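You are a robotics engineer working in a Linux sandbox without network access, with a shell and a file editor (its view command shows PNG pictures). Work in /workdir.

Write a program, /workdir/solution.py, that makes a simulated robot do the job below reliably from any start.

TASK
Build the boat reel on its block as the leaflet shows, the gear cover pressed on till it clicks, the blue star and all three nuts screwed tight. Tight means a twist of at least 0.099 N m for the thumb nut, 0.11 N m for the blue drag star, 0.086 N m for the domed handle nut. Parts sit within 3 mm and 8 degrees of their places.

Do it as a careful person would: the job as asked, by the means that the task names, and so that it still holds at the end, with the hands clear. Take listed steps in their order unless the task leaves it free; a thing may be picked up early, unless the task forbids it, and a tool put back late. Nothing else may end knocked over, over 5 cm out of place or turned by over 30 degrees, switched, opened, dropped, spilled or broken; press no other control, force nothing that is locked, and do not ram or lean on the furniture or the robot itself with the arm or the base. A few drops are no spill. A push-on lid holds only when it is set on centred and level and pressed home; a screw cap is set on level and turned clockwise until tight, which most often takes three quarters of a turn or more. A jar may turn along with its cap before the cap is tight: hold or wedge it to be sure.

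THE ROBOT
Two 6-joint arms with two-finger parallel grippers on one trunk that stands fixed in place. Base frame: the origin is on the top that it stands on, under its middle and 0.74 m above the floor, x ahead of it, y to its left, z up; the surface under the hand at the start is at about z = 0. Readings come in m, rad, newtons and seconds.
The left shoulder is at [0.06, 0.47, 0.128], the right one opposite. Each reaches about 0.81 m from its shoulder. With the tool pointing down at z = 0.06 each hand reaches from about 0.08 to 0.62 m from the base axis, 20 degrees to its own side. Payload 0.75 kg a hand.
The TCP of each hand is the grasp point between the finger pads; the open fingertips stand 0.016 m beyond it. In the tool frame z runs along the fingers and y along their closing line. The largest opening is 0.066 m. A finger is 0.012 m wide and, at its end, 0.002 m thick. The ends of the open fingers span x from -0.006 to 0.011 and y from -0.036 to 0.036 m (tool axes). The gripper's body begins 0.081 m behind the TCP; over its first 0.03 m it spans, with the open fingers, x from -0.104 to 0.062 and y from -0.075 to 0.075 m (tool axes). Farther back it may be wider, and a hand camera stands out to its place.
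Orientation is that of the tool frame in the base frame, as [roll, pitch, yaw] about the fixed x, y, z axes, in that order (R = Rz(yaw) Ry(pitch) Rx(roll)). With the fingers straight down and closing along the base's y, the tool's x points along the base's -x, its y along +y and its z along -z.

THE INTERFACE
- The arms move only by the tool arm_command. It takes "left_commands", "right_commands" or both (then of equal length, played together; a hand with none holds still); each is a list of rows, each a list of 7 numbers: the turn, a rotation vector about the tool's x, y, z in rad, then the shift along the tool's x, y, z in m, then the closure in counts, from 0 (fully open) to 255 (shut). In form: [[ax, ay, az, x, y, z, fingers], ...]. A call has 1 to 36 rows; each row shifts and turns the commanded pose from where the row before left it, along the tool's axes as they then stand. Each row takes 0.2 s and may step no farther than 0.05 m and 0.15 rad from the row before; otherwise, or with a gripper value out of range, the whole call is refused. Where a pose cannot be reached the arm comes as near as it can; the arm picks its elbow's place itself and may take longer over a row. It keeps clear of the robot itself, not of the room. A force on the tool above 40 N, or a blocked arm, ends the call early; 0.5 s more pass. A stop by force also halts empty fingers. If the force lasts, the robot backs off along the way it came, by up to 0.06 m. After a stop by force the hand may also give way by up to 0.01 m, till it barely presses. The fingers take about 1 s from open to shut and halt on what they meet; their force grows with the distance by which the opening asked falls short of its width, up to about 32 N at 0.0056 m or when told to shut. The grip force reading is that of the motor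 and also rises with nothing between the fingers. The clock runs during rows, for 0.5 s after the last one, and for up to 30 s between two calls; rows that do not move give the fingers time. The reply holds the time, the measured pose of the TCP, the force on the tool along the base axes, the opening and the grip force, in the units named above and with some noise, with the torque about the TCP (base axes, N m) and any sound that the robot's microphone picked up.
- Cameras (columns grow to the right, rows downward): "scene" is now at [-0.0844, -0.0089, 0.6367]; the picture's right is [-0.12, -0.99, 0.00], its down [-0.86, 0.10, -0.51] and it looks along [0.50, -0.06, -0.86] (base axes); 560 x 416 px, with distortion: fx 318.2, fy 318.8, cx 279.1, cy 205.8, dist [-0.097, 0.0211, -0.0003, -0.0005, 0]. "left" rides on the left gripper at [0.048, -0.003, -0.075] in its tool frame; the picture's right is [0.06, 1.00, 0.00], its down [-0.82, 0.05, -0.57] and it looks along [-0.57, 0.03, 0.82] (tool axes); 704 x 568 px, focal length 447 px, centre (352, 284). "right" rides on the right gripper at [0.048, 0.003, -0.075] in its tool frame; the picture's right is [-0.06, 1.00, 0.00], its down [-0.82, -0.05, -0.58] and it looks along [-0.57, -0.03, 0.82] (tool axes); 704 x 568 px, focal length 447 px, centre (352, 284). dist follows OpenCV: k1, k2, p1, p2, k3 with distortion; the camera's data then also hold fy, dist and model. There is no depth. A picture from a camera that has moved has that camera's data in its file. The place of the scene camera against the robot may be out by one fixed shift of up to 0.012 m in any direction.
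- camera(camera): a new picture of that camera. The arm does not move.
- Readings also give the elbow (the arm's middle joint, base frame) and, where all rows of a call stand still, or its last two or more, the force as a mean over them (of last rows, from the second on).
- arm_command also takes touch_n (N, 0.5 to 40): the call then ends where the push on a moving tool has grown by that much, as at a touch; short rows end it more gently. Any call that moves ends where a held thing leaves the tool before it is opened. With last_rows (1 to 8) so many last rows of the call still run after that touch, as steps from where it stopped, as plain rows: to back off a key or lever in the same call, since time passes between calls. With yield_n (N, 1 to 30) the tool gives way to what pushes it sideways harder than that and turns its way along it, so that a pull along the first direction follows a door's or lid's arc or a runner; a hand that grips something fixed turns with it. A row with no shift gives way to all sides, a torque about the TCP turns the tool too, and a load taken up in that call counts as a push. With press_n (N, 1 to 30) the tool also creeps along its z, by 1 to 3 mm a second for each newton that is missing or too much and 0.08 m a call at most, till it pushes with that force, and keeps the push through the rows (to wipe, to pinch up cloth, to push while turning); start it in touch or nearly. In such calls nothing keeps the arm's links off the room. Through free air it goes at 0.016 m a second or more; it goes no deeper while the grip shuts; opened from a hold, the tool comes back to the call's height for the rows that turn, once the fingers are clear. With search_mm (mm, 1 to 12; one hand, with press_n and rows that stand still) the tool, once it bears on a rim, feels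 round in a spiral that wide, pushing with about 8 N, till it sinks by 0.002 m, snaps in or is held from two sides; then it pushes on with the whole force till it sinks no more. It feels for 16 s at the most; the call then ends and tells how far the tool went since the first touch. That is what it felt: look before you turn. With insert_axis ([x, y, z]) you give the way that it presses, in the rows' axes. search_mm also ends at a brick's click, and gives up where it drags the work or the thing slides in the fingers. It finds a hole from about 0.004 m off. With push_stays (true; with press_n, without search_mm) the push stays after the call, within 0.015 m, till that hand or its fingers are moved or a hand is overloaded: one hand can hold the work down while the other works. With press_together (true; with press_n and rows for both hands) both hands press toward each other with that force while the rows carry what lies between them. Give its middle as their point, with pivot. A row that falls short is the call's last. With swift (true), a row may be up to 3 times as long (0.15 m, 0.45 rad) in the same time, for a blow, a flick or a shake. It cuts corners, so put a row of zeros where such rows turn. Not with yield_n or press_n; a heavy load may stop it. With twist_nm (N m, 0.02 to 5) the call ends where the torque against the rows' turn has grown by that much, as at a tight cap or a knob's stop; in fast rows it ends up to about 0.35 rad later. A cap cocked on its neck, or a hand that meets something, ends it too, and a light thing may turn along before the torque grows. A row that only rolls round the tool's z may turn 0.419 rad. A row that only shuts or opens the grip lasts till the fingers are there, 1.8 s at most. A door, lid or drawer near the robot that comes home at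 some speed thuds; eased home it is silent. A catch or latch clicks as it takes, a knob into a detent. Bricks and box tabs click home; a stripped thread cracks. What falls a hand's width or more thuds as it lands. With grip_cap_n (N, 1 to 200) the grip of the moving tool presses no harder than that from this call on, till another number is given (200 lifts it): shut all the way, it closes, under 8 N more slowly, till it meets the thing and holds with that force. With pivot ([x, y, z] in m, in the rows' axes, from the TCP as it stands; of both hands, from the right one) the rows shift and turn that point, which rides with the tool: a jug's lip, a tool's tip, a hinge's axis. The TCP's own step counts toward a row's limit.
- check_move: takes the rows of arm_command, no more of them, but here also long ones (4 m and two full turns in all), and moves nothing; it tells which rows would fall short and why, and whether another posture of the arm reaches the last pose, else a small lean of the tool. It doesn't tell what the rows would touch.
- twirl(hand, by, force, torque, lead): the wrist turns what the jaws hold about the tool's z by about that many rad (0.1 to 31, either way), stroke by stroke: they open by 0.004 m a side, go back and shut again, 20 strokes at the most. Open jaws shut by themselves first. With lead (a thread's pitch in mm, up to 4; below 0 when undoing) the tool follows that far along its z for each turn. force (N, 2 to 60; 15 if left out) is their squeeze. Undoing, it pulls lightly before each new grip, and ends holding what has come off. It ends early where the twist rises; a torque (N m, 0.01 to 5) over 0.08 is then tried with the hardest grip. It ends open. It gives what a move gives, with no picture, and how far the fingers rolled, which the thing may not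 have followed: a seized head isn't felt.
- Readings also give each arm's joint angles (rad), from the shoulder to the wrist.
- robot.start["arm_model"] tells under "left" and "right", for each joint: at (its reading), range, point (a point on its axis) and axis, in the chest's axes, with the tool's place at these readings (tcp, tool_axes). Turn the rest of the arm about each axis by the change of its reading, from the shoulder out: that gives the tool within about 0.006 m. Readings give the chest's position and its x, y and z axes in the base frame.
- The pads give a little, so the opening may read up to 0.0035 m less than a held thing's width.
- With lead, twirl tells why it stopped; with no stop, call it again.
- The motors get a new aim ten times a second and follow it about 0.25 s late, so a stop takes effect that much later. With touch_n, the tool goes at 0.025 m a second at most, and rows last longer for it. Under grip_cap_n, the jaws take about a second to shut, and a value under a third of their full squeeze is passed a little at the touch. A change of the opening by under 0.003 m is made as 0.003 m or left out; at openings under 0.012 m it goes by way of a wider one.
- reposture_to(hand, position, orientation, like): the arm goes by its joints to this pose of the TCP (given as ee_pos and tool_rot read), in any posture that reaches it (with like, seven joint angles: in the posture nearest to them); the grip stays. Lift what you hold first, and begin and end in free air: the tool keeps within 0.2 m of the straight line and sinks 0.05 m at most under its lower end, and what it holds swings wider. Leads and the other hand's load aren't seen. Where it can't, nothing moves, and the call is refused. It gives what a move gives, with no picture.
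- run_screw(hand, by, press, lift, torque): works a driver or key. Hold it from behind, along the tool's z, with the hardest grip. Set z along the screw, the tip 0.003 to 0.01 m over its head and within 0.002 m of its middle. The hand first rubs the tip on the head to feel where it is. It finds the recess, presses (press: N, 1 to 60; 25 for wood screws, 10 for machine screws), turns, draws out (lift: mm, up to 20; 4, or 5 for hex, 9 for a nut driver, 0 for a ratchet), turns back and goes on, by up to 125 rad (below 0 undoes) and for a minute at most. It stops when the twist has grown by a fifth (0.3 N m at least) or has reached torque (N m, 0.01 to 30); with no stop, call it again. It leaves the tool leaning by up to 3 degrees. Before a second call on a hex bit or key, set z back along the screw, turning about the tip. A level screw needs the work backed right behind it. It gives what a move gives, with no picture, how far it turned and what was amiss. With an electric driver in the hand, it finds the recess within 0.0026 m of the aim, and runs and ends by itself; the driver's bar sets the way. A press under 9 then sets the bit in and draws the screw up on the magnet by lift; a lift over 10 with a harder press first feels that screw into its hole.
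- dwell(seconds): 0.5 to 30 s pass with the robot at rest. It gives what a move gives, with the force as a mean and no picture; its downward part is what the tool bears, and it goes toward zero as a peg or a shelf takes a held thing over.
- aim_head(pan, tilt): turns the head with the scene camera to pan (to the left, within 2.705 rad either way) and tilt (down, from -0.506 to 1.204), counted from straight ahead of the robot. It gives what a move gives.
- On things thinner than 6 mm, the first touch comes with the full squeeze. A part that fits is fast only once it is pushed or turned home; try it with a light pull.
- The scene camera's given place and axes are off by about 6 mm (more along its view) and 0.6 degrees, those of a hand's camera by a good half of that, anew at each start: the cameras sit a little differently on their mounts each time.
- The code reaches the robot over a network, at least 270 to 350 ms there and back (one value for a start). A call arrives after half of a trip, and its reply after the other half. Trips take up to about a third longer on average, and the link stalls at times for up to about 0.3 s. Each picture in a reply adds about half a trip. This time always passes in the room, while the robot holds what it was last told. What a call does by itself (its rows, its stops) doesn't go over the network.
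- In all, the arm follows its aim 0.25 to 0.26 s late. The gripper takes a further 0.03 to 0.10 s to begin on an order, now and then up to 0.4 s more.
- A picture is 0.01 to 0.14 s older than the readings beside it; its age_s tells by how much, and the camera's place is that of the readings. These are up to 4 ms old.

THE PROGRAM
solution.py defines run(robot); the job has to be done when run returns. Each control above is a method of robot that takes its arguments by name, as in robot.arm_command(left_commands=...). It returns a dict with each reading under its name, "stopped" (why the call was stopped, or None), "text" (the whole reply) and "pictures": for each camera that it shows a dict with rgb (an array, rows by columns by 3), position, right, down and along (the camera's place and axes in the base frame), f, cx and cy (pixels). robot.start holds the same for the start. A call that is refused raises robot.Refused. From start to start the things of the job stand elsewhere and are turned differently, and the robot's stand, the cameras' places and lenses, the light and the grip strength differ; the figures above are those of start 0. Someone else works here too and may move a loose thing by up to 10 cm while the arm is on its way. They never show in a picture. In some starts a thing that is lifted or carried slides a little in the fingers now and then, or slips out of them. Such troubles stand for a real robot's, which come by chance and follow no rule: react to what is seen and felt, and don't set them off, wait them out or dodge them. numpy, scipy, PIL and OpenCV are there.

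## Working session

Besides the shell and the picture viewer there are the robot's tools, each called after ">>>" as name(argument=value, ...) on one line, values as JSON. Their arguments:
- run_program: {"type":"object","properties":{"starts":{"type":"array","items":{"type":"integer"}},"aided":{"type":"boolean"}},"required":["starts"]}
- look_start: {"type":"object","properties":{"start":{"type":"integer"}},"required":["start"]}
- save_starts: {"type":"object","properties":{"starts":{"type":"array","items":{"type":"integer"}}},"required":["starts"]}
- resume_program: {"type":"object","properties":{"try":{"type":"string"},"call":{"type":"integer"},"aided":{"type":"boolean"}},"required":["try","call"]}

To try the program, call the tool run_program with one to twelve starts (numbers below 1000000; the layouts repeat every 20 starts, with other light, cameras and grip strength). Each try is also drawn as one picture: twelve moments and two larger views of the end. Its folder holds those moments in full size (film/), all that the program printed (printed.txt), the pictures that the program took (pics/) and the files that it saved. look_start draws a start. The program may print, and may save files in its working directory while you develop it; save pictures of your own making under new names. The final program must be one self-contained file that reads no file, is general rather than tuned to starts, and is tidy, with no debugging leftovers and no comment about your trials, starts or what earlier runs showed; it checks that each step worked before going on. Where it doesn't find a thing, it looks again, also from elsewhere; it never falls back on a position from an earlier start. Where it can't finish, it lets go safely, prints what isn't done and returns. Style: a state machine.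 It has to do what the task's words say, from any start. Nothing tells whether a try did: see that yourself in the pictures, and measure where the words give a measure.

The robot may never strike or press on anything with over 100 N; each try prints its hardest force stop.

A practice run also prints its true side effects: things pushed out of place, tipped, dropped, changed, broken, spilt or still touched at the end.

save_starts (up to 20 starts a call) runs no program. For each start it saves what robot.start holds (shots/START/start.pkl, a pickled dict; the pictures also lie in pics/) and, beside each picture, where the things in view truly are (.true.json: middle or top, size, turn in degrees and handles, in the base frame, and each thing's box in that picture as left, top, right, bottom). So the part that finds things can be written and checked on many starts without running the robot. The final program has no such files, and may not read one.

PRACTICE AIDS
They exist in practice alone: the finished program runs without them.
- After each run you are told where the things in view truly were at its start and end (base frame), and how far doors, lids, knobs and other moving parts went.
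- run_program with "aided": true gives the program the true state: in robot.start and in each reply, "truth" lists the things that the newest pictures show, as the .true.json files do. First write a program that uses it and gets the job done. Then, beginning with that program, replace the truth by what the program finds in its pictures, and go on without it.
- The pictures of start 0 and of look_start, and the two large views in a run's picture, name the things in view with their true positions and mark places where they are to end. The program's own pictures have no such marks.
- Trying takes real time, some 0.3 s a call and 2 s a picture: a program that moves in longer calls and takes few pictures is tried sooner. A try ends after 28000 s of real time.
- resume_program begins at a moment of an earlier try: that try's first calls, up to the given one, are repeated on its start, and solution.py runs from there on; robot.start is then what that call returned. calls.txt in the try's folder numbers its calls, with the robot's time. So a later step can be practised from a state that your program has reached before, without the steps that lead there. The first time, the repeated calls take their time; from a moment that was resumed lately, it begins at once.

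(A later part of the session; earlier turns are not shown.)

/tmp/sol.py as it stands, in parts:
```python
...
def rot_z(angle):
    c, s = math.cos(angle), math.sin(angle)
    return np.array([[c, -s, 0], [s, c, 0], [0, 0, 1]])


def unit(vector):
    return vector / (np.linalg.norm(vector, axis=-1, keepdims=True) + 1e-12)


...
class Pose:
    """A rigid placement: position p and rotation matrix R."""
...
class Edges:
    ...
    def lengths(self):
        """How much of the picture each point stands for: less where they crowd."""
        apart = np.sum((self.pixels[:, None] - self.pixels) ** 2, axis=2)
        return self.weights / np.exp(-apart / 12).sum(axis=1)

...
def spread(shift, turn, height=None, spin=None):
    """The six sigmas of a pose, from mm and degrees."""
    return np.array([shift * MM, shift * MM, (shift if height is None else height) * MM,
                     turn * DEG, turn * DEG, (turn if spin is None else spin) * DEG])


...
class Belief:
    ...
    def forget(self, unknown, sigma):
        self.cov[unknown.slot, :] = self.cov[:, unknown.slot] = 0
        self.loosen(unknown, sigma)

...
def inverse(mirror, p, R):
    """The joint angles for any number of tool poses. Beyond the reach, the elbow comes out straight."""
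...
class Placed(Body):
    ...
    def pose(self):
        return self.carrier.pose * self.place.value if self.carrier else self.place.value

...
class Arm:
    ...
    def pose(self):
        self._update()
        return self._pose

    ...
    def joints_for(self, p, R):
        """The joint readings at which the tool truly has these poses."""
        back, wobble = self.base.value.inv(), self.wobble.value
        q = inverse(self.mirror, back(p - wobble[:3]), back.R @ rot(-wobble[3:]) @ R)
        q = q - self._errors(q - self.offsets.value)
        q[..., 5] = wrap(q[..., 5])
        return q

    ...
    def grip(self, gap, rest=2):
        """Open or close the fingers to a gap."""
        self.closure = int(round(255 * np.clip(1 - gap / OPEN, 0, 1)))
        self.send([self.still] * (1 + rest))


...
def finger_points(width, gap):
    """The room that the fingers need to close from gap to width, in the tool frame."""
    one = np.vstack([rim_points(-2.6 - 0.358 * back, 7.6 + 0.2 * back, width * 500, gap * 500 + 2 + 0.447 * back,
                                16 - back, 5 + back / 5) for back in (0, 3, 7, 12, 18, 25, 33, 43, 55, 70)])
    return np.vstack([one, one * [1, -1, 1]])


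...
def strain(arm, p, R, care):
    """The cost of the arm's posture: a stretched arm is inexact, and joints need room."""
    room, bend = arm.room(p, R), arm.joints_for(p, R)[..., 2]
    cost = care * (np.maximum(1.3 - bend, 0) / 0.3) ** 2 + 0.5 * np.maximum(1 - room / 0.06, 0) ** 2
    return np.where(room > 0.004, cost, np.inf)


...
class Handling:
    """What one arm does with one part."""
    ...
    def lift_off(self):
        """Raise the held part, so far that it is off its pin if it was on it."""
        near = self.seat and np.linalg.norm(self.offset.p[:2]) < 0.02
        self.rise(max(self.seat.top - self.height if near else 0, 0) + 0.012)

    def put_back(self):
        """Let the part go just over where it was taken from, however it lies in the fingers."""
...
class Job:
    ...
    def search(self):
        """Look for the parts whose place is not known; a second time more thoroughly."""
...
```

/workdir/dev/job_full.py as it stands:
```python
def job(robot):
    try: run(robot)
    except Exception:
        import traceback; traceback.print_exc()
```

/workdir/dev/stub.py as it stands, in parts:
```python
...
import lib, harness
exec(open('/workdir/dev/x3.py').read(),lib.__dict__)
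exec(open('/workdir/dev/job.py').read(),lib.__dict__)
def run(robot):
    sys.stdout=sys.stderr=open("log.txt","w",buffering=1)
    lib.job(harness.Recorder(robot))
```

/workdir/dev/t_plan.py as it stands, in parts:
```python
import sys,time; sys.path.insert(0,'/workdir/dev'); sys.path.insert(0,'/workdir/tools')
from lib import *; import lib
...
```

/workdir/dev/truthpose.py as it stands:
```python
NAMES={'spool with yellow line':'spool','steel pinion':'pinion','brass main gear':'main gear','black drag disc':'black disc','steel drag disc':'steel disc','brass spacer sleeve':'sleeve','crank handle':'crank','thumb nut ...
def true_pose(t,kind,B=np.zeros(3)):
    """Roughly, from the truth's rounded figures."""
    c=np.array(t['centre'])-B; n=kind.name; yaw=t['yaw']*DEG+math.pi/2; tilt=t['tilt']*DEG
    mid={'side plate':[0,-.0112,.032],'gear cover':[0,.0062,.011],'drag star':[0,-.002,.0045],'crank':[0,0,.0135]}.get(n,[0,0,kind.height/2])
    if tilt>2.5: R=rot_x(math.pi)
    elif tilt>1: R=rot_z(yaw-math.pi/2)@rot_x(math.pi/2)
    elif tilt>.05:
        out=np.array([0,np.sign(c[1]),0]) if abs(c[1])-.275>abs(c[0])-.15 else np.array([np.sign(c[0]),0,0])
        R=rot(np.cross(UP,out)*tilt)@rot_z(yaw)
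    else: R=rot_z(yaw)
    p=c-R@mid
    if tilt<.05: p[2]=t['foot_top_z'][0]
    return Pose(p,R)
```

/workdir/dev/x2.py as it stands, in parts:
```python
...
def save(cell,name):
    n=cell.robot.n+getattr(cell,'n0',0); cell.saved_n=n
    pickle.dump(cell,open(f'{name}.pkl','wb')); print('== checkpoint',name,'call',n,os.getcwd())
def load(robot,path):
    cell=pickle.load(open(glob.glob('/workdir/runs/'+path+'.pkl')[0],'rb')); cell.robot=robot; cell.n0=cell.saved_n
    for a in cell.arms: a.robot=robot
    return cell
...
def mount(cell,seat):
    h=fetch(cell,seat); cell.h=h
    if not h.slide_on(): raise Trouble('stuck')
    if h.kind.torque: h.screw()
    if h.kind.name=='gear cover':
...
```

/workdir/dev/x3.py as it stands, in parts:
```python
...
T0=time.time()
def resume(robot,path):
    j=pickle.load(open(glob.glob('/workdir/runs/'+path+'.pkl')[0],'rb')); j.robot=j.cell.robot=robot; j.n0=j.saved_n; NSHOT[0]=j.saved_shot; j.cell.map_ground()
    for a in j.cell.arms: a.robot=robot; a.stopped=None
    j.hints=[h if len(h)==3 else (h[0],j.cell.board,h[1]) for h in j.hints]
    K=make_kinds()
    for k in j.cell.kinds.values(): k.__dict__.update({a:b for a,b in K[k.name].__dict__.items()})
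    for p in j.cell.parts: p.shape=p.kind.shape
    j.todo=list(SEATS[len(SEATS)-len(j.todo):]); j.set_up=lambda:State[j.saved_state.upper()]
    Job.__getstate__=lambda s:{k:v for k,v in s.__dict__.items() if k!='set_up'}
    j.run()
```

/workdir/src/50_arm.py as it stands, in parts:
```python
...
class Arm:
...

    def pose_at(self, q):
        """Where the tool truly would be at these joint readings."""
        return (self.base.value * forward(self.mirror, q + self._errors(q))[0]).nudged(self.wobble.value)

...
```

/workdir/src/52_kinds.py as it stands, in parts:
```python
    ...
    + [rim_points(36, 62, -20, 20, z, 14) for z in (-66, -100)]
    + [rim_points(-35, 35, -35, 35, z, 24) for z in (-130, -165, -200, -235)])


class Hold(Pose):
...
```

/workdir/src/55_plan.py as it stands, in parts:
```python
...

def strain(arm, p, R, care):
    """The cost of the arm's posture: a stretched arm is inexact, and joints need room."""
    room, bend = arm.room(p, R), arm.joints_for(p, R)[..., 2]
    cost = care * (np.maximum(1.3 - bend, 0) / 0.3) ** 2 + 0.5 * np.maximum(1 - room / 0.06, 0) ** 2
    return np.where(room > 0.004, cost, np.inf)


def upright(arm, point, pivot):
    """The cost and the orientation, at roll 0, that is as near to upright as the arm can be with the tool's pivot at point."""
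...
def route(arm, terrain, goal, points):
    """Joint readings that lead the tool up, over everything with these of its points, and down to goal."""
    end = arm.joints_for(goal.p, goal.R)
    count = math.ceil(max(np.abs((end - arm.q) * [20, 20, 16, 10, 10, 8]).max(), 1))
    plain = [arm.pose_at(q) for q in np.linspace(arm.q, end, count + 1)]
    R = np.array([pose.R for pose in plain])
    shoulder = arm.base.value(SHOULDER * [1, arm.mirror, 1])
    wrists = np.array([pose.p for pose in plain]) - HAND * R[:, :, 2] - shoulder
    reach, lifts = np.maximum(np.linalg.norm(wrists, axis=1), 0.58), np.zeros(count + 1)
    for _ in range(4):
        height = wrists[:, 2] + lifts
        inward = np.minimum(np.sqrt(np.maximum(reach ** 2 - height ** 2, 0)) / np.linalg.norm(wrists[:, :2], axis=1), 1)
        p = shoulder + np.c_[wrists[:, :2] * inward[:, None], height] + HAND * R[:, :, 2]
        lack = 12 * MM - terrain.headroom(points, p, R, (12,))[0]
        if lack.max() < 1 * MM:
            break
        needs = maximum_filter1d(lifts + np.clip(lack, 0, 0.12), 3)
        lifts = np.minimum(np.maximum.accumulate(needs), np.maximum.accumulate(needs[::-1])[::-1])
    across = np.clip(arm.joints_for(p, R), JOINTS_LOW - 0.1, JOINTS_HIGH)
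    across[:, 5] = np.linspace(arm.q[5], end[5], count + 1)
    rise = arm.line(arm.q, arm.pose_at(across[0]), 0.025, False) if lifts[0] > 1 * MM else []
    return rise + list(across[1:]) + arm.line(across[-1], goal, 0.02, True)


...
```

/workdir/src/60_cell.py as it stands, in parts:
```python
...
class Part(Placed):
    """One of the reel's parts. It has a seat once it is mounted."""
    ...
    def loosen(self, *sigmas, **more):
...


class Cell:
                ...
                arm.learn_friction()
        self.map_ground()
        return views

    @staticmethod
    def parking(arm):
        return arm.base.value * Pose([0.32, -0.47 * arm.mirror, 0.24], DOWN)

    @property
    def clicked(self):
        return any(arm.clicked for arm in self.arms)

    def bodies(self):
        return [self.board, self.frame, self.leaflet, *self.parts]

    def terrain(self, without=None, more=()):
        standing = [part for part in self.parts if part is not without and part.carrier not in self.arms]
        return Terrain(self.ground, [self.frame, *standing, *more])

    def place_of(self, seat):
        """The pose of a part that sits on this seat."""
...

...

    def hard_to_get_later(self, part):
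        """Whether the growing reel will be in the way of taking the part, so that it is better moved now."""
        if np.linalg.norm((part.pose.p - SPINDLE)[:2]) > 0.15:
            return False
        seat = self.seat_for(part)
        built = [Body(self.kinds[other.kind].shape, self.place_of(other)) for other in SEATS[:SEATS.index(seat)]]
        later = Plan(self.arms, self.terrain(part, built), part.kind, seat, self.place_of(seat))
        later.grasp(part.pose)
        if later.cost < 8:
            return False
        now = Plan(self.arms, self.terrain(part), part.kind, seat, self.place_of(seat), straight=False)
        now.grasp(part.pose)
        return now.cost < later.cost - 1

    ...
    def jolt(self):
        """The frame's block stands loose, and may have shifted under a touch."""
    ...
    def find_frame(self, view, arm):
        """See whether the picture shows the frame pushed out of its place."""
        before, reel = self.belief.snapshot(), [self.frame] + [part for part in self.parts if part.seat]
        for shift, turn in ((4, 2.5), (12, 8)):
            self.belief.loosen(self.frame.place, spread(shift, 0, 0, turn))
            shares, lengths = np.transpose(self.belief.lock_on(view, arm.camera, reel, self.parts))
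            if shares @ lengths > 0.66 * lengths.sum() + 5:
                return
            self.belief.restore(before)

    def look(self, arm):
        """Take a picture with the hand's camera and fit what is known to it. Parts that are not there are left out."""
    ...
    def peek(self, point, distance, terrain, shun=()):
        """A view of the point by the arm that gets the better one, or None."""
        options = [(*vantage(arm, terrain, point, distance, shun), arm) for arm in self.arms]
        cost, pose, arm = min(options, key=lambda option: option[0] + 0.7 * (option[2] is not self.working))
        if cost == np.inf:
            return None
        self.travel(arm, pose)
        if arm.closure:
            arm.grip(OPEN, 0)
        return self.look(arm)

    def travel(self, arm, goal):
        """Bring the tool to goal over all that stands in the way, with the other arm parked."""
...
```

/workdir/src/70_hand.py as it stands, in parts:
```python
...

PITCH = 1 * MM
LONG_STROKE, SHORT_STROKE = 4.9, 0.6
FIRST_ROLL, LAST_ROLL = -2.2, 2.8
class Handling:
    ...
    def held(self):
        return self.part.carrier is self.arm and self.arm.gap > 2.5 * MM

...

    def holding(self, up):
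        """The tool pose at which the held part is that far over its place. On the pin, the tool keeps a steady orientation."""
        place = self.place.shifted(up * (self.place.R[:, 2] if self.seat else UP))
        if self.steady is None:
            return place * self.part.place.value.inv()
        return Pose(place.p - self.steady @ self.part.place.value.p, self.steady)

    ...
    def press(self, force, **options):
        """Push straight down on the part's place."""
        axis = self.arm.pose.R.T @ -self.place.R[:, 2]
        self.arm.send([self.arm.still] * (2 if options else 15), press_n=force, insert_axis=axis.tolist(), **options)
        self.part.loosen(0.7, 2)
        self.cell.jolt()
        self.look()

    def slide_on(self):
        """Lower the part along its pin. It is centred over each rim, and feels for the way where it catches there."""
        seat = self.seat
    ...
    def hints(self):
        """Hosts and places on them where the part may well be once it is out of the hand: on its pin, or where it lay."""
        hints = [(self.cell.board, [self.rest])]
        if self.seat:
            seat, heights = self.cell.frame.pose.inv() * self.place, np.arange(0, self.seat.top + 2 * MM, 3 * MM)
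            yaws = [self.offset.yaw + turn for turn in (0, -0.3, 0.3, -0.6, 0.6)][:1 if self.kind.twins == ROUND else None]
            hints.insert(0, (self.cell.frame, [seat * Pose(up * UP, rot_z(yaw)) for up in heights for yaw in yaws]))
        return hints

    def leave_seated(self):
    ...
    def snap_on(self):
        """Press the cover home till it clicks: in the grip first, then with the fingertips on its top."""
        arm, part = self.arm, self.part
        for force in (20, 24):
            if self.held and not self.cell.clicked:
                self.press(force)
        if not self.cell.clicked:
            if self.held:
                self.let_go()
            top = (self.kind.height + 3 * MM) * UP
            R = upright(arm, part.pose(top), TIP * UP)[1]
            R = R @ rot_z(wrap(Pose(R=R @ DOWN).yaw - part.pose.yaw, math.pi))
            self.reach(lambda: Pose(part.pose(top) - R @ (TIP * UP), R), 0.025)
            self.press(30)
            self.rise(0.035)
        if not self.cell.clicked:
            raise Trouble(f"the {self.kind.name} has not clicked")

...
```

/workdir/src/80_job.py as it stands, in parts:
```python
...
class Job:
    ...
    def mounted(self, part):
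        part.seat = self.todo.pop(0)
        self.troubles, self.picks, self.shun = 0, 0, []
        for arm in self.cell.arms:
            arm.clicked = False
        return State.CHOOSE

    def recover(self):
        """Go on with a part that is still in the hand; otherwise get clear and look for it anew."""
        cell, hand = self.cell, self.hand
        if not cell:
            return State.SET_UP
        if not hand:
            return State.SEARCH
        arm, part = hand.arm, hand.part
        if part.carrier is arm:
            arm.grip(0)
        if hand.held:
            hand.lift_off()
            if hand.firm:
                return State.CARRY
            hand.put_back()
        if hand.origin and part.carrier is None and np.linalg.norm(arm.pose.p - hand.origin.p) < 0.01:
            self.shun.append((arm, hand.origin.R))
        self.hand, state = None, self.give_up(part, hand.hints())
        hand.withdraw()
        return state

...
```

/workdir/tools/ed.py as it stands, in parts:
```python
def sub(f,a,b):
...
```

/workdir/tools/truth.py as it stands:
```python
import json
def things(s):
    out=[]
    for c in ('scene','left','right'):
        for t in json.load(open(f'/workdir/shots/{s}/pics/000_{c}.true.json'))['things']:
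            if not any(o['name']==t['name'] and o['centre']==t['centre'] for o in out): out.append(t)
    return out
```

```bash
cd /workdir; cp dev/job_full.py dev/job.py; head -c 2500 runs/035_start0/log.txt
```

```text
left hand would fall short: row 16, 17, 18, 19, 20, 21, 22, 23, 24, 25, 26, 27 (row 16: the arm would meet the robot's body; short by 0.009 m and 0.0 rad; no clear posture reaches the last pose from here)
left hand would fall short: row 20, 21, 22, 23, 24, 25, 26, 27 (row 20: the arm would meet the robot's body; short by 0.005 m and 0.0 rad; no clear posture reaches the last pose from here)
left hand would fall short: row 19, 20, 21, 22, 23, 24, 25, 26, 27 (row 19: the arm would meet the robot's body; short by 0.012 m and 0.0 rad; no clear posture reaches the last pose from here)
left hand would fall short: row 3, 4, 5, 6, 7, 8, 9, 10, 11, 12, 13, 14, 15, 16, 17, 18, 19, 20, 21, 22, 23, 24, 25, 26, 27 (row 3: joint 6 at its end (1 is at the shoulder); short by 0.002 m and 0.489 rad; no clear posture reaches the last pose from here)
right hand would fall short: row 15, 16, 17, 18, 19, 20, 21, 22, 23, 24, 25, 26, 27 (row 15: the arm would meet the robot's body; short by 0.008 m and 0.0 rad; no clear posture reaches the last pose from here)
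right hand would fall short: row 20, 21, 22, 23, 24, 25, 26, 27 (row 20: the arm would meet the robot's body; short by 0.008 m and 0.0 rad; no clear posture reaches the last pose from here)
right hand would fall short: row 18, 19, 20, 21, 22, 23, 24, 25, 26, 27 (row 18: the arm would meet the robot's body; short by 0.012 m and 0.0 rad; no clear posture reaches the last pose from here)
right hand would fall short: row 20, 21, 22, 23, 24, 25, 26, 27 (row 20: the arm would meet the robot's body; short by 0.012 m and 0.0 rad; no clear posture reaches the last pose from here)
right hand would fall short: row 20, 21, 22, 23, 24, 25, 26, 27 (row 20: the arm would meet the robot's body; short by 0.008 m and 0.0 rad; no clear posture reaches the last pose from here)
```

```bash
cd /workdir; cat > dev/t_body.py <<'E'
import sys,re,glob; sys.path.insert(0,'/workdir/dev')
from lib import *
np.set_printoptions(precision=3,suppress=True,linewidth=220)
D=pickle.load(open('/workdir/runs/035_start0/probe.pkl','rb')); B=[]
for mi,poses,text in D:
    m=re.search(r"\(row (\d+): the arm would meet the robot's body; short by (\S+) m",text)
    if not m or int(m[1])<5: continue
    p,R=poses[int(m[1])]; p0=poses[3][0]; P=Pose(p+unit(p0-p)*float(m[2]),R); B.append((mi,P))
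print(len(B))
pickle.dump([(mi,P.p,P.R) for mi,P in B],open('/workdir/dev/body.pkl','wb'))
rows=[]
for mi,P in B:
    sh=SHOULDER*[1,mi,1]; q=inverse(mi,P.p,P.R); H=P(HAND_POINTS); F=P(finger_points(OPEN,OPEN))
    r=np.linalg.norm((H-sh)[:,:2],axis=1); k=np.argmin(r); rf=np.linalg.norm((F-sh)[:,:2],axis=1)
    radius=np.linalg.norm(UPPER_ARM)*np.sin(q[1]+0.196)+FOREARM*np.sin(q[1]+q[2])
    rows.append([r[k],H[k,2],*HAND_POINTS[k],rf.min(),radius,q[2],np.linalg.norm((P.p-sh)[:2]),P.p[2]])
rows=np.array(rows); rows=rows[np.argsort(-rows[:,0])]; print('r z  hx hy hz  rfinger wristr q2 tcpr tcpz'); print(rows[::3])
E
python dev/t_body.py
```

```text
378
r z  hx hy hz  rfinger wristr q2 tcpr tcpz
[[ 0.161  0.19   0.062 ...  2.424  0.245  0.108]
 [ 0.147  0.146 -0.028 ...  2.384  0.221  0.088]
 [ 0.143  0.132  0.    ...  2.341  0.152  0.03 ]
 ...
 [ 0.014  0.197 -0.028 ...  2.677  0.099  0.115]
 [ 0.011  0.259  0.035 ...  2.834  0.125  0.09 ]
 [ 0.01   0.316  0.035 ...  2.754  0.114  0.101]]
```

```bash
cd /workdir; cat >> dev/t_body.py <<'E'
np.set_printoptions(threshold=100000); print(rows[::6])
import PIL.ImageDraw as ID
im=Image.new('RGB',(1200,800),'white'); d=ID.Draw(im)
for r in rows: d.ellipse([r[0]*3000-3,780-r[1]*2200-3,r[0]*3000+3,780-r[1]*2200+3],fill='red' if r[2]<-.03 else 'blue' if r[2]>.035 else 'green')
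for r in rows: d.ellipse([600+r[6]*2000-3,780-r[9]*5000-3,600+r[6]*2000+3,780-r[9]*5000+3],fill='black')
for x in range(0,200,20): d.text((x*3,785),str(x),fill='black')
for x in range(0,300,20): d.text((600+x*2,785),str(x),fill='black')
for z in range(0,350,50): d.text((0,775-z*2.2),str(z),fill='black')
im.save('/workdir/pics/m.png')
E
python dev/t_body.py | tail -65
```

```text
 [ 0.011  0.259  0.035 ...  2.834  0.125  0.09 ]
 [ 0.01   0.316  0.035 ...  2.754  0.114  0.101]]
[[ 0.161  0.19   0.062  0.02  -0.1    0.195  0.213  2.424  0.245  0.108]
 [ 0.143  0.132  0.    -0.075 -0.07   0.115  0.286  2.341  0.152  0.03 ]
 [ 0.138  0.213  0.035 -0.035 -0.235  0.173  0.191  2.663  0.237  0.017]
 [ 0.131  0.157 -0.028  0.075 -0.07   0.118  0.272  2.362  0.156  0.055]
 [ 0.123  0.18   0.028  0.075 -0.07   0.115  0.265  2.36   0.154  0.086]
 [ 0.12   0.164 -0.028  0.075 -0.07   0.118  0.254  2.39   0.155  0.064]
 [ 0.116  0.147  0.028 -0.075 -0.07   0.113  0.252  2.425  0.152  0.05 ]
 [ 0.113  0.129  0.014  0.075 -0.07   0.115  0.233  2.485  0.156  0.035]
 [ 0.112  0.103  0.062 -0.02  -0.066  0.121  0.175  2.647  0.17   0.035]
 [ 0.111  0.106  0.062 -0.02  -0.066  0.119  0.179  2.635  0.166  0.036]
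 [ 0.11   0.188  0.028  0.075 -0.07   0.08   0.252  2.409  0.113  0.085]
 [ 0.109  0.154  0.062 -0.02  -0.066  0.119  0.224  2.473  0.139  0.072]
 [ 0.108  0.133  0.062 -0.02  -0.1    0.118  0.159  2.695  0.175  0.037]
 [ 0.106  0.127  0.028  0.075 -0.095  0.117  0.179  2.641  0.18   0.032]
 [ 0.105  0.075 -0.104  0.022 -0.085  0.131  0.182  2.666  0.201  0.043]
 [ 0.103  0.109 -0.028  0.075 -0.07   0.111  0.216  2.58   0.175  0.034]
 [ 0.102  0.099  0.028 -0.075 -0.07   0.112  0.174  2.664  0.169  0.027]
 [ 0.102  0.246 -0.035 -0.035 -0.235  0.13   0.154  2.743  0.211  0.034]
 [ 0.101  0.104  0.062  0.02  -0.066  0.113  0.213  2.579  0.139  0.022]
 [ 0.1    0.116  0.     0.075 -0.07   0.108  0.182  2.615  0.171  0.042]
 [ 0.099  0.117  0.028  0.075 -0.095  0.113  0.169  2.68   0.19   0.04 ]
 [ 0.098  0.097  0.    -0.075 -0.07   0.106  0.179  2.662  0.174  0.03 ]
 [ 0.098  0.162  0.062  0.02  -0.1    0.107  0.17   2.651  0.163  0.063]
 [ 0.097  0.17   0.028  0.075 -0.07   0.102  0.221  2.475  0.151  0.081]
 [ 0.096  0.243  0.035 -0.035 -0.235  0.131  0.149  2.75   0.214  0.034]
 [ 0.095  0.152 -0.104  0.022 -0.085  0.118  0.223  2.526  0.148  0.031]
 [ 0.094  0.196 -0.104  0.022 -0.085  0.099  0.193  2.518  0.151  0.084]
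 [ 0.093  0.117  0.062  0.007 -0.066  0.117  0.196  2.604  0.131  0.036]
 [ 0.092  0.133 -0.014  0.075 -0.07   0.101  0.169  2.61   0.167  0.063]
 [ 0.09   0.156 -0.028 -0.075 -0.095  0.098  0.169  2.611  0.17   0.061]
 [ 0.087  0.158  0.028 -0.075 -0.07   0.096  0.17   2.561  0.152  0.083]
 [ 0.086  0.085  0.062 -0.02  -0.066  0.124  0.157  2.738  0.15   0.018]
 [ 0.084  0.15   0.028 -0.075 -0.07   0.095  0.18   2.589  0.156  0.071]
 [ 0.082  0.159  0.028 -0.075 -0.07   0.092  0.169  2.558  0.159  0.086]
 [ 0.08   0.152 -0.028  0.075 -0.095  0.091  0.157  2.669  0.164  0.06 ]
 [ 0.079  0.207 -0.028 -0.075 -0.07   0.063  0.221  2.459  0.101  0.104]
 [ 0.078  0.181  0.035  0.035 -0.2    0.125  0.123  2.869  0.195  0.047]
 [ 0.077  0.202  0.     0.075 -0.07   0.063  0.211  2.472  0.102  0.104]
 [ 0.077  0.1    0.062 -0.02  -0.066  0.116  0.148  2.734  0.138  0.031]
 [ 0.075  0.153 -0.028  0.075 -0.07   0.083  0.156  2.597  0.154  0.082]
 [ 0.073  0.159  0.062  0.007 -0.066  0.112  0.169  2.623  0.139  0.111]
 [ 0.071  0.176 -0.028 -0.075 -0.095  0.08   0.151  2.613  0.151  0.081]
 [ 0.07   0.218  0.035 -0.035 -0.235  0.169  0.124  2.868  0.212  0.027]
 [ 0.069  0.239 -0.035  0.035 -0.235  0.118  0.124  2.81   0.204  0.044]
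 [ 0.067  0.197 -0.104 -0.022 -0.085  0.106  0.194  2.516  0.133  0.083]
 [ 0.066  0.135  0.062 -0.02  -0.1    0.107  0.129  2.777  0.13   0.036]
 [ 0.063  0.175  0.062 -0.02  -0.066  0.088  0.155  2.575  0.111  0.099]
 [ 0.06   0.178  0.062  0.02  -0.1    0.103  0.123  2.689  0.127  0.079]
 [ 0.057  0.177 -0.028 -0.075 -0.095  0.065  0.117  2.677  0.134  0.087]
 [ 0.054  0.228 -0.104  0.022 -0.14   0.09   0.141  2.638  0.152  0.088]
 [ 0.051  0.21  -0.028  0.075 -0.07   0.054  0.172  2.532  0.103  0.117]
 [ 0.048  0.302 -0.012 -0.035 -0.235  0.077  0.094  2.735  0.162  0.093]
 [ 0.045  0.193  0.062  0.02  -0.1    0.097  0.1    2.692  0.125  0.105]
 [ 0.041  0.174 -0.104 -0.022 -0.085  0.079  0.116  2.651  0.126  0.097]
 [ 0.04   0.115 -0.104  0.022 -0.085  0.107  0.151  2.742  0.14   0.023]
 [ 0.039  0.312  0.035  0.035 -0.235  0.072  0.086  2.73   0.153  0.102]
 [ 0.037  0.178  0.028  0.075 -0.07   0.046  0.124  2.615  0.111  0.105]
 [ 0.033  0.267  0.035  0.035 -0.235  0.092  0.082  2.827  0.166  0.081]
 [ 0.03   0.151 -0.104  0.022 -0.085  0.102  0.153  2.686  0.122  0.05 ]
 [ 0.026  0.179  0.028 -0.075 -0.07   0.037  0.118  2.649  0.109  0.112]
 [ 0.023  0.212 -0.014  0.075 -0.095  0.032  0.098  2.62   0.1    0.117]
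 [ 0.019  0.203 -0.028  0.075 -0.095  0.028  0.096  2.646  0.102  0.111]
 [ 0.011  0.259  0.035  0.035 -0.2    0.084  0.06   2.834  0.125  0.09 ]]
```

View /workdir/pics/m.png

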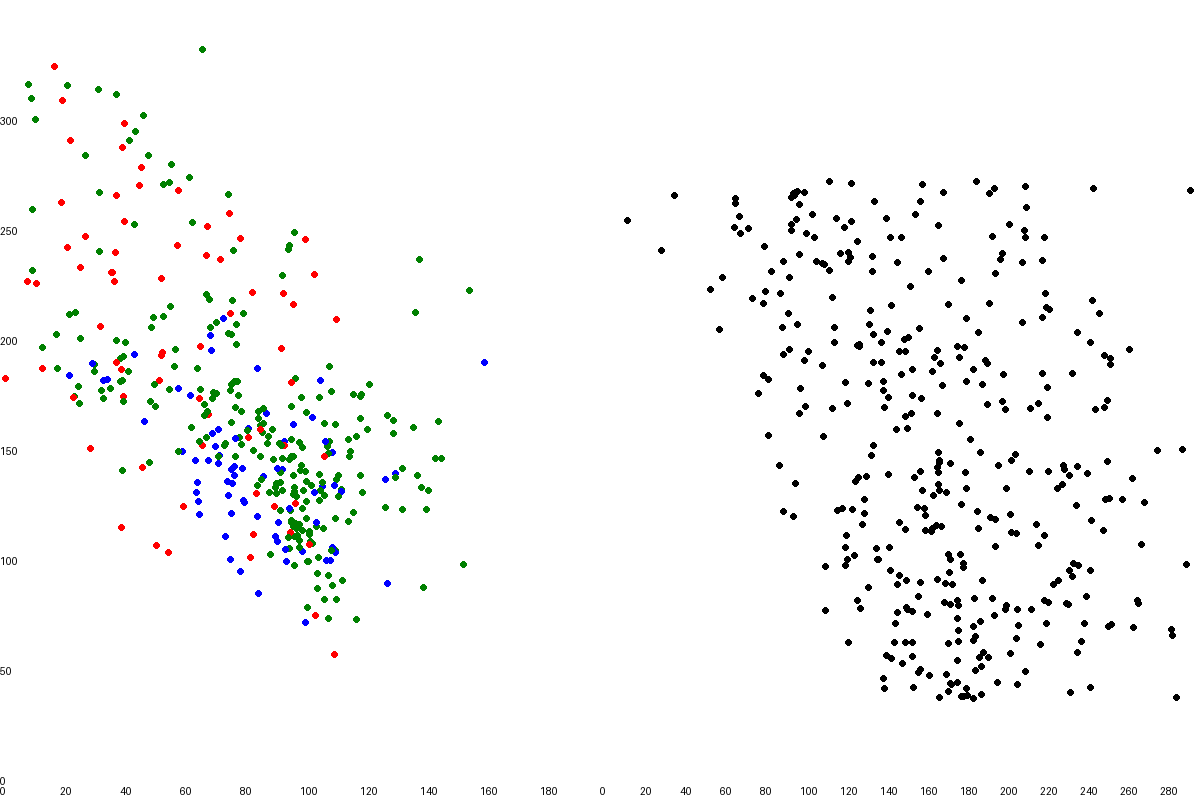

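```bash
cd /workdir; cp -r src ck/src_034; cat tools/ed.py; cat > /tmp/e.py <<'E'
import sys; sys.path.insert(0,'/workdir/tools'); from ed import sub
sub('55_plan','''def strain(arm, p, R, care):
    """The cost of the arm's posture: a stretched arm is inexact, and joints need room."""
    room, bend = arm.room(p, R), arm.joints_for(p, R)[..., 2]
    cost = care * (np.maximum(1.3 - bend, 0) / 0.3) ** 2 + 0.5 * np.maximum(1 - room / 0.06, 0) ** 2
    return np.where(room > 0.004, cost, np.inf)
''','''def strain(arm, p, R, care):
    """The cost of the arm's posture: a stretched arm is inexact, joints need room, and the hand has to clear the shoulder."""
    room, bend = arm.room(p, R), arm.joints_for(p, R)[..., 2]
    corners = (p - arm.shoulder)[..., :2, None] + R[..., :2, :] @ HAND_CORNERS.T
    cost = (care * (np.maximum(1.3 - bend, 0) / 0.3) ** 2 + 0.5 * np.maximum(1 - room / 0.06, 0) ** 2
            + np.clip((0.15 - np.linalg.norm(corners, axis=-2).min(axis=-1)) / 0.018, 0, 3) ** 2)
    return np.where(room > 0.004, cost, np.inf)
''')
sub('55_plan','''    shoulder = arm.base.value(SHOULDER * [1, arm.mirror, 1])
    wrists = np.array([pose.p for pose in plain]) - HAND * R[:, :, 2] - shoulder
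''','''    wrists = np.array([pose.p for pose in plain]) - HAND * R[:, :, 2] - arm.shoulder
''')
sub('55_plan','p = shoulder + np.c_','p = arm.shoulder + np.c_')
sub('50_arm','''    def pose_at(self, q):''','''    @property
    def shoulder(self):
        return self.base.value(SHOULDER * [1, self.mirror, 1])

    def pose_at(self, q):''')
sub('52_kinds','''for z in (-130, -165, -200, -235)])
''','''for z in (-130, -165, -200, -235)])
HAND_CORNERS = np.array([[-104, 0, -110], [62, 0, -80], [0, 75, -80], [0, -75, -80]]) * MM
''')
sub('60_cell','''        self.travel(arm, pose)
        if arm.closure:''','''        with contextlib.suppress(Trouble):
            self.travel(arm, pose)
        if arm.closure:''')
sub('60_cell','''"""A view of the point by the arm that gets the better one, or None."""''','''"""A view of the point by the arm that gets the better one, from as near as it comes; or None."""''')
sub('60_cell','if shares @ lengths > 0.66 * lengths.sum() + 5:','if shares @ lengths > max(0.66 * lengths.sum() + 5, 60):')
sub('60_cell','''    def hard_to_get_later(self, part):''','''    def mount(self, part, seat):
        """Count the part as seated: level, and fast on the frame. What lies under it may have been drawn along."""
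        for other in self.parts:
            if other.seat and seat.host == "frame":
                other.loosen(0.2, 0, 0, 0.4)
        place = self.place_of(seat)
        offset = place.inv() * part.pose
        part.place.value = self.frame.pose.inv() * place * Pose(offset.p * [1, 1, 0], rot_z(offset.yaw))
        part.seat, part.carrier = seat, self.frame
        self.belief.forget(part.place, spread(0.4, 0.15, 0.6, 1))

    def hard_to_get_later(self, part):''')
sub('70_hand','''PITCH = 1 * MM
''','''PITCH, THICKEST_PIN = 1 * MM, 8 * MM
''')
sub('70_hand','self.arm.gap > 2.5 * MM','self.arm.gap > THICKEST_PIN')
sub('70_hand','''    def holding(self, up):''','''    @property
    def home(self):
        return self.kind.snaps and self.cell.clicked

    def holding(self, up):''')
sub('70_hand','''        self.cell.jolt()
        self.look()

    def slide_on''','''        self.cell.jolt()
        if not self.home:
            self.look()

    def slide_on''')
sub('70_hand','''        """Hosts and places on them where the part may well be once it is out of the hand: on its pin, or where it lay."""
        hints = [(self.cell.board, [self.rest])]
        if self.seat:
            seat, heights = self.cell.frame.pose.inv() * self.place, np.arange(0, self.seat.top + 2 * MM, 3 * MM)
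            yaws = [self.offset.yaw + turn for turn in (0, -0.3, 0.3, -0.6, 0.6)][:1 if self.kind.twins == ROUND else None]
            hints.insert(0, (self.cell.frame, [seat * Pose(up * UP, rot_z(yaw)) for up in heights for yaw in yaws]))
        return hints
''','''        """Hosts and places on them where the part may be once it is out of the hand: on its pin, level or wedged, or where it lay."""
        frame, hints = self.cell.frame, [(self.cell.board, [self.rest])]
        if not self.seat:
            return hints
        seat, heights = frame.pose.inv() * self.place, np.arange(0, self.seat.top + 2 * MM, 3 * MM)
        yaws = [self.offset.yaw + turn for turn in (0, -0.3, 0.3, -0.6, 0.6)][:1 if self.kind.twins == ROUND else None]
        tilts = [rot(rot_z(way * DEG)[0] * tilt * DEG) for tilt, step in ((12, 60), (28, 45)) for way in range(0, 360, step)]
        return [(frame, [seat * Pose(up * UP, rot_z(yaw)) for up in heights for yaw in yaws]),
                (frame, [seat * Pose(up * UP, R @ rot_z(yaws[0])) for up in heights[1::2] for R in tilts])] + hints
''')
sub('70_hand','if self.held and not self.cell.clicked:','if self.held and not self.home:')
sub('70_hand','''        if not self.cell.clicked:
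            if self.held:''','''        if not self.home:
            if self.held:''')
sub('70_hand','''        if not self.cell.clicked:
            raise''','''        if not self.home:
            raise''')
sub('80_job','''        part.seat = self.todo.pop(0)
''','''        self.cell.mount(part, self.todo.pop(0))
''')
sub('80_job','''        if part.carrier is arm:
            arm.grip(0)
        if hand.held:
            hand.lift_off()
            if hand.firm:
                return State.CARRY
            hand.put_back()
        if hand.origin and part.carrier is None and np.linalg.norm(arm.pose.p - hand.origin.p) < 0.01:
            self.shun.append((arm, hand.origin.R))
''','''        if hand.origin and part.carrier is None and (arm.stopped or np.linalg.norm(arm.pose.p - hand.origin.p) < 0.01):
            self.shun.append((arm, hand.origin.R))
        if part.carrier is arm and hand.home:
            return State.CHECK
        if part.carrier is arm:
            arm.grip(0)
        if hand.held:
            hand.lift_off()
        if hand.held and hand.firm:
            return State.CARRY
        if hand.held:
            hand.put_back()
''')
E
python /tmp/e.py; cat dev/t_plan.py; cat dev/lib.py | head -40
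```

```text
def sub(f,a,b):
    f='/workdir/src/'+f if not f.startswith(('/','dev')) else f
    s=open(f).read(); assert s.count(a)==1,(f,a,s.count(a)); open(f,'w').write(s.replace(a,b))
import sys,time; sys.path.insert(0,'/workdir/dev'); sys.path.insert(0,'/workdir/tools')
from lib import *; import lib
from truth import things
exec(open('/workdir/dev/truthpose.py').read())
class R0: start=pickle.load(open('/workdir/shots/0/start.pkl','rb'))
def make(s,seed):
    rng=np.random.default_rng(seed); T=things(s); B=np.array([t for t in T if t['name']=='steel drag disc'][0]['centre'])*[1,1,0]-[.085,0,0]
    cell=Cell(R0); cell.base=Pose(-B)
    for a in cell.arms: a.base.value=cell.base; a.offsets.value=rng.normal(size=6)*np.array([1.3,1,1.2,3,1.8,3])*DEG
    l=([t for t in T if 'leaflet' in t['name']]+[dict(centre=B+[.289,0,0],yaw=-90)])[0]; cell.leaflet.place.value=Pose((np.array(l['centre'])-B-[.0965,0,0])*[1,1,0],rot_z((l['yaw']+90)*DEG)); cell.map_ground()
    for t in T:
        if t['name'] in NAMES: k=cell.kinds[NAMES[t['name']]]; cell.parts.append(Part(cell.belief,k,true_pose(t,k,B),spread(1,1))); cell.missing.remove(k)
    return cell
def trial(s,seed):
    job=Job(R0); job.cell=cell=make(s,seed); out=[]; txt=''
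    while job.todo:
        seat=job.todo[0]
        try: job.choose()
        except Trouble as e:
            out.append('!! %s %s'%(e,[(p.pose.p*1e3).round() for p in job.loose(seat)])); part=(job.loose(seat)+[None])[0]
            if not part: job.todo.pop(0); continue
            part.place.value=cell.place_of(seat); job.mounted(part); continue
        arm,like,hold=job.grasp; part=job.hand.part; d=job.plan.destination(arm,hold); lean=lambda P:round(math.acos(-(P*hold).R[2,2])/DEG)
        dest=cell.place_of(d[0])*d[1] if d[0] else d[1]
        txt+=' %s%d>%d[%.0f]'%(arm.side[0],lean(like),lean(dest),job.plan.cost); part.place.value=dest
        if not job.plan.straight: out.append('EARLY '+part.kind.name+txt); txt=''; continue
        if d[0]:
            if part.kind.torque: c,R=upright(arm,dest(.01*UP),np.array([0,0,.011])); txt+=' u%.0f'%(math.acos(-R[2,2])/DEG)
            out+=[seat.kind.split()[0][:5]+txt]*bool(txt.count('>')!=1 or job.plan.cost>6 or part.kind.torque and lean(dest)>3); txt=''; job.mounted(part)
    print(s,' | '.join(out),flush=True)
if __name__=='__main__':
    t0=time.time()
    for s in eval(sys.argv[1]): trial(s,s+int(sys.argv[2]))
    print(time.time()-t0)
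"""Loads the parts of the program into one namespace for offline work."""
import glob,os,json,pickle,sys
for _f in sorted(glob.glob('/workdir/src/*.py')): exec(compile(open(_f).read(),_f,'exec'))
from PIL import Image
np.set_printoptions(precision=2,suppress=True,linewidth=220,legacy="1.25")
def loadpic(png):
    d=json.load(open(png[:-4]+'.json')); d['rgb']=np.array(Image.open(png).convert('RGB')); return d
def draw(view,edges,scale=2,crop=None,spread=1.0):
    im=np.clip(view.rgb,0,255).astype(np.uint8).copy(); im[~view.free]//=2
    x0,y0,x1,y1=crop or (0,0,view.width,view.height)
    im=cv2.resize(im[y0:y1,x0:x1],None,fx=scale,fy=scale,interpolation=cv2.INTER_CUBIC)
    for e in edges:
        if not len(e.points): continue
        m,w,world,_=e.match(view.pose,e.body.pose,spread)
        px=view.project(world)[0]
        for p,ww in zip(px,w/np.maximum(e.weights,1e-6)):
            c=((p-[x0,y0]+0.5)*scale-0.5)*16
            cv2.circle(im,(int(c[0]),int(c[1])),16,(0,255,0) if ww>0.5 else (255,0,255),-1,cv2.LINE_AA,4)
    return im
def tile(ims,cols,out='/workdir/pics/m.png'):
    h=max(i.shape[0] for i in ims);w=max(i.shape[1] for i in ims)
    W=np.zeros((h*((len(ims)+cols-1)//cols),w*cols,3),np.uint8)
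    for k,i in enumerate(ims): W[k//cols*h:k//cols*h+i.shape[0],k%cols*w:k%cols*w+i.shape[1]]=i
    Image.fromarray(W).save(out)
def label(im,t): cv2.putText(im,str(t),(3,14),cv2.FONT_HERSHEY_SIMPLEX,0.5,(255,255,0),1,cv2.LINE_AA); return im
def ortho(view,pose,x0,x1,y0,y1,z,s=6,grid=10,gamma=0.7):
    """Top view in a part's axes (mm): picture right = -y, up = +x."""
    Y,X=np.meshgrid(np.arange(y1,y0,-1/s),np.arange(x1,x0,-1/s))
    P=pose(np.stack([X,Y,np.full_like(X,z)],-1)*MM)
    im=view.sample(view.project(P)[0]); im=(255*(np.clip(im,0,255)/255)**gamma).astype(np.uint8).copy()
    for x in range(int(np.ceil(x0/grid))*grid,int(x1)+1,grid):
        cv2.putText(im,str(x),(0,int((x1-x)*s)+3),0,0.35,(255,255,0))
        for y in range(int(np.ceil(y0/grid))*grid,int(y1)+1,grid): cv2.circle(im,(int(round((y1-y)*s)),int(round((x1-x)*s))),1,(0,255,0),-1)
    for y in range(int(np.ceil(y0/grid))*grid,int(y1)+1,grid): cv2.putText(im,str(y),(int((y1-y)*s)-8,im.shape[0]-3),0,0.35,(255,255,0))
    return im
def plot(series,title='',w=560,h=260,lines=False):
    """series: list of (x,y[,colour])"""
    im=np.full((h,w,3),255,np.uint8); X=np.concatenate([s[0] for s in series]);Y=np.concatenate([s[1] for s in series])
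    x0,x1,y0,y1=X.min(),X.max()+1e-9,Y.min(),Y.max()+1e-9
    fx=lambda x:int(40+(x-x0)/(x1-x0)*(w-50)); fy=lambda y:int(h-18-(y-y0)/(y1-y0)*(h-30))Traceback (most recent call last):
  File "/tmp/e.py", line 2, in <module>
    sub('55_plan','''def strain(arm, p, R, care):
    ~~~^^^^^^^^^^^^^^^^^^^^^^^^^^^^^^^^^^^^^^^^^^
        """The cost of the arm's posture: a stretched arm is inexact, and joints need room."""
        ^^^^^^^^^^^^^^^^^^^^^^^^^^^^^^^^^^^^^^^^^^^^^^^^^^^^^^^^^^^^^^^^^^^^^^^^^^^^^^^^^^^^^^
    ...<9 lines>...
        return np.where(room > 0.004, cost, np.inf)
        ^^^^^^^^^^^^^^^^^^^^^^^^^^^^^^^^^^^^^^^^^^^
    ''')
    ^^^^
  File "/workdir/tools/ed.py", line 3, in sub
    s=open(f).read(); assert s.count(a)==1,(f,a,s.count(a)); open(f,'w').write(s.replace(a,b))
      ~~~~^^^
FileNotFoundError: [Errno 2] No such file or directory: '/workdir/src/55_plan'
```

```bash
cd /workdir; sed -i "s#f='/workdir/src/'+f if not f.startswith(('/','dev')) else f#f='/workdir/src/'+f+'.py'*('.' not in f) if not f.startswith(('/','dev')) else f#" tools/ed.py; python /tmp/e.py && cd dev && python t_plan.py "range(20)" 0 | cut -c1-260
```

```text
0 domed r5>5[2] u0
1 thumb l50>40[9] l0>0[0] u0
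2 spool l5>20[5] r10>10[0]
3 EARLY domed nut r30>30[8] | thumb r30>30[6] l0>0[0] u0 | thumb l50>40[18] l40>50[8] l0>0[0] u0 | drag r5>5[2] u6 | domed r5>5[2] u6
4 EARLY domed nut r43>43[12] | thumb l40>40[35] l40>50[26] l0>0[16] l40>50[12] l7>7[3] u8
5 
6 thumb l29>29[27] l40>50[8] l0>0[0] u0 | gear r26>40[6] l0>0[0]
7 thumb l20>20[7] l5>5[2] u6 | sleev r8>8[16] l43>47[8]
8 thumb l40>40[34] r50>40[26] r0>0[16] r40>50[12] l7>7[3] u7 | drag r5>5[5] u7 | domed r5>5[5] u7
9 thumb l7>7[5] u8
10 thumb l40>50[13] l5>5[2] u5
11 spool l30>30[6] r10>10[0] | thumb l5>5[2] u6 | domed r7>7[5] u0
12 thumb l0>0[16] l40>50[10] l5>5[2] u6
13 sleev r3>3[7] | domed r20>20[6] r0>0[0] u0
14 thumb l20>20[5] l0>0[0] u1
15 thumb l20>20[6] l0>0[0] u0 | thumb l15>15[13] l9>9[5] u10
16 spool l20>20[5] r10>10[0] | thumb l7>7[3] u8
17 thumb l5>5[4] u1
18 thumb l30>30[9] l7>7[3] u7
19 thumb l0>0[15] l43>47[8] l0>0[0] u0
34.632415771484375
```

```bash
cd /workdir; python - <<'E'
import sys; sys.path.insert(0,'/workdir/tools'); from ed import sub
sub('dev/x3.py','def resume(robot,path):','def resume(robot,path,fix=None):')
sub('dev/x3.py','''if k!='set_up'}
    j.run()''','''if k!='set_up'}
    if fix: fix(j)
    j.run()''')
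E
cat > dev/job.py <<'E'
def fix(j):
    c=j.cell; seat=j.todo[0]; kind=c.kinds[seat.kind]
    for s in SEATS:
        for p in c.parts:
            if p.seat and p.seat.kind==s.kind and np.allclose(p.seat.point,s.point): c.mount(p,s)
    part=Part(c.belief,kind,c.place_of(seat),spread(1,1)); h=Handling(c,c.arms[1],part); h.seat=seat
    j.hints=[(kind,host,places) for host,places in h.hints()[:2]]; j.lost_at=part.pose.p+0.04*UP
    j.todo=j.todo[:2]
def job(robot):
    try: resume(robot,'034_start57/ck519',fix)
    except Exception:
        import traceback; traceback.print_exc()
E
```

```text
(no output)
```

>>> resume_program(try="034_start57", call=519, aided=true)

```text
start 57: the program ran to its end; ended at 1432 s after 87 calls; force stops 0; side effects: none; picture: runs/036_start57/film.png
truly, at the start (base frame, m): spool with yellow line middle [0.219, 0.265, 0.02], turned 118.0 degrees; side plate middle [0.29, 0.128, 0.053], turned -90.0 degrees; steel pinion middle [0.302, -0.044, 0.021], turned -164.0 degrees; brass main gear middle [0.38, 0.12, 0.019], turned -90.0 degrees; black drag disc middle [0.375, 0.035, 0.023], turned -90.0 degrees; steel drag disc middle [0.375, -0.05, 0.023], turned -90.0 degrees; brass spacer sleeve middle [0.422, -0.279, 0.022], turned 142.0 degrees; crank handle middle [0.37, -0.2, 0.034], turned -90.0 degrees; thumb nut middle [0.152, 0.009, 0.022], turned -33.0 degrees; thumb nut middle [0.158, 0.181, 0.022], turned -112.0 degrees; black gear cover middle [0.321, -0.365, 0.011], turned 92.0 degrees; blue drag star middle [0.19, -0.246, 0.026], turned -90.0 degrees; domed handle nut middle [0.331, -0.269, 0.021], turned 146.0 degrees; boat reel frame middle [0.23, -0.058, 0.061], turned -90.0 degrees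; boat reel board middle [0.29, -0.05, 0.013], turned -90.0 degrees; boat reel leaflet middle [0.574, -0.028, 0.133], turned -91.0 degrees
truly, at the end (base frame, m): spool with yellow line middle [0.23, -0.05, 0.063], turned 118.0 degrees; side plate middle [0.231, -0.061, 0.117], turned -90.0 degrees; steel pinion middle [0.23, -0.05, 0.099], turned 108.0 degrees; brass main gear middle [0.231, -0.075, 0.097], turned -46.0 degrees; black drag disc middle [0.231, -0.074, 0.104], turned -74.0 degrees; steel drag disc middle [0.23, -0.074, 0.108], turned -1.0 degrees; brass spacer sleeve middle [0.415, -0.209, 0.022], turned 138.0 degrees; crank handle middle [0.37, -0.2, 0.034], turned -90.0 degrees; thumb nut middle [0.209, -0.027, 0.1], turned 177.0 degrees; thumb nut middle [0.253, -0.027, 0.1], turned -60.0 degrees; black gear cover middle [0.321, -0.365, 0.011], turned 92.0 degrees; blue drag star middle [0.19, -0.246, 0.026], turned -90.0 degrees; domed handle nut middle [0.331, -0.269, 0.021], turned 146.0 degrees
```

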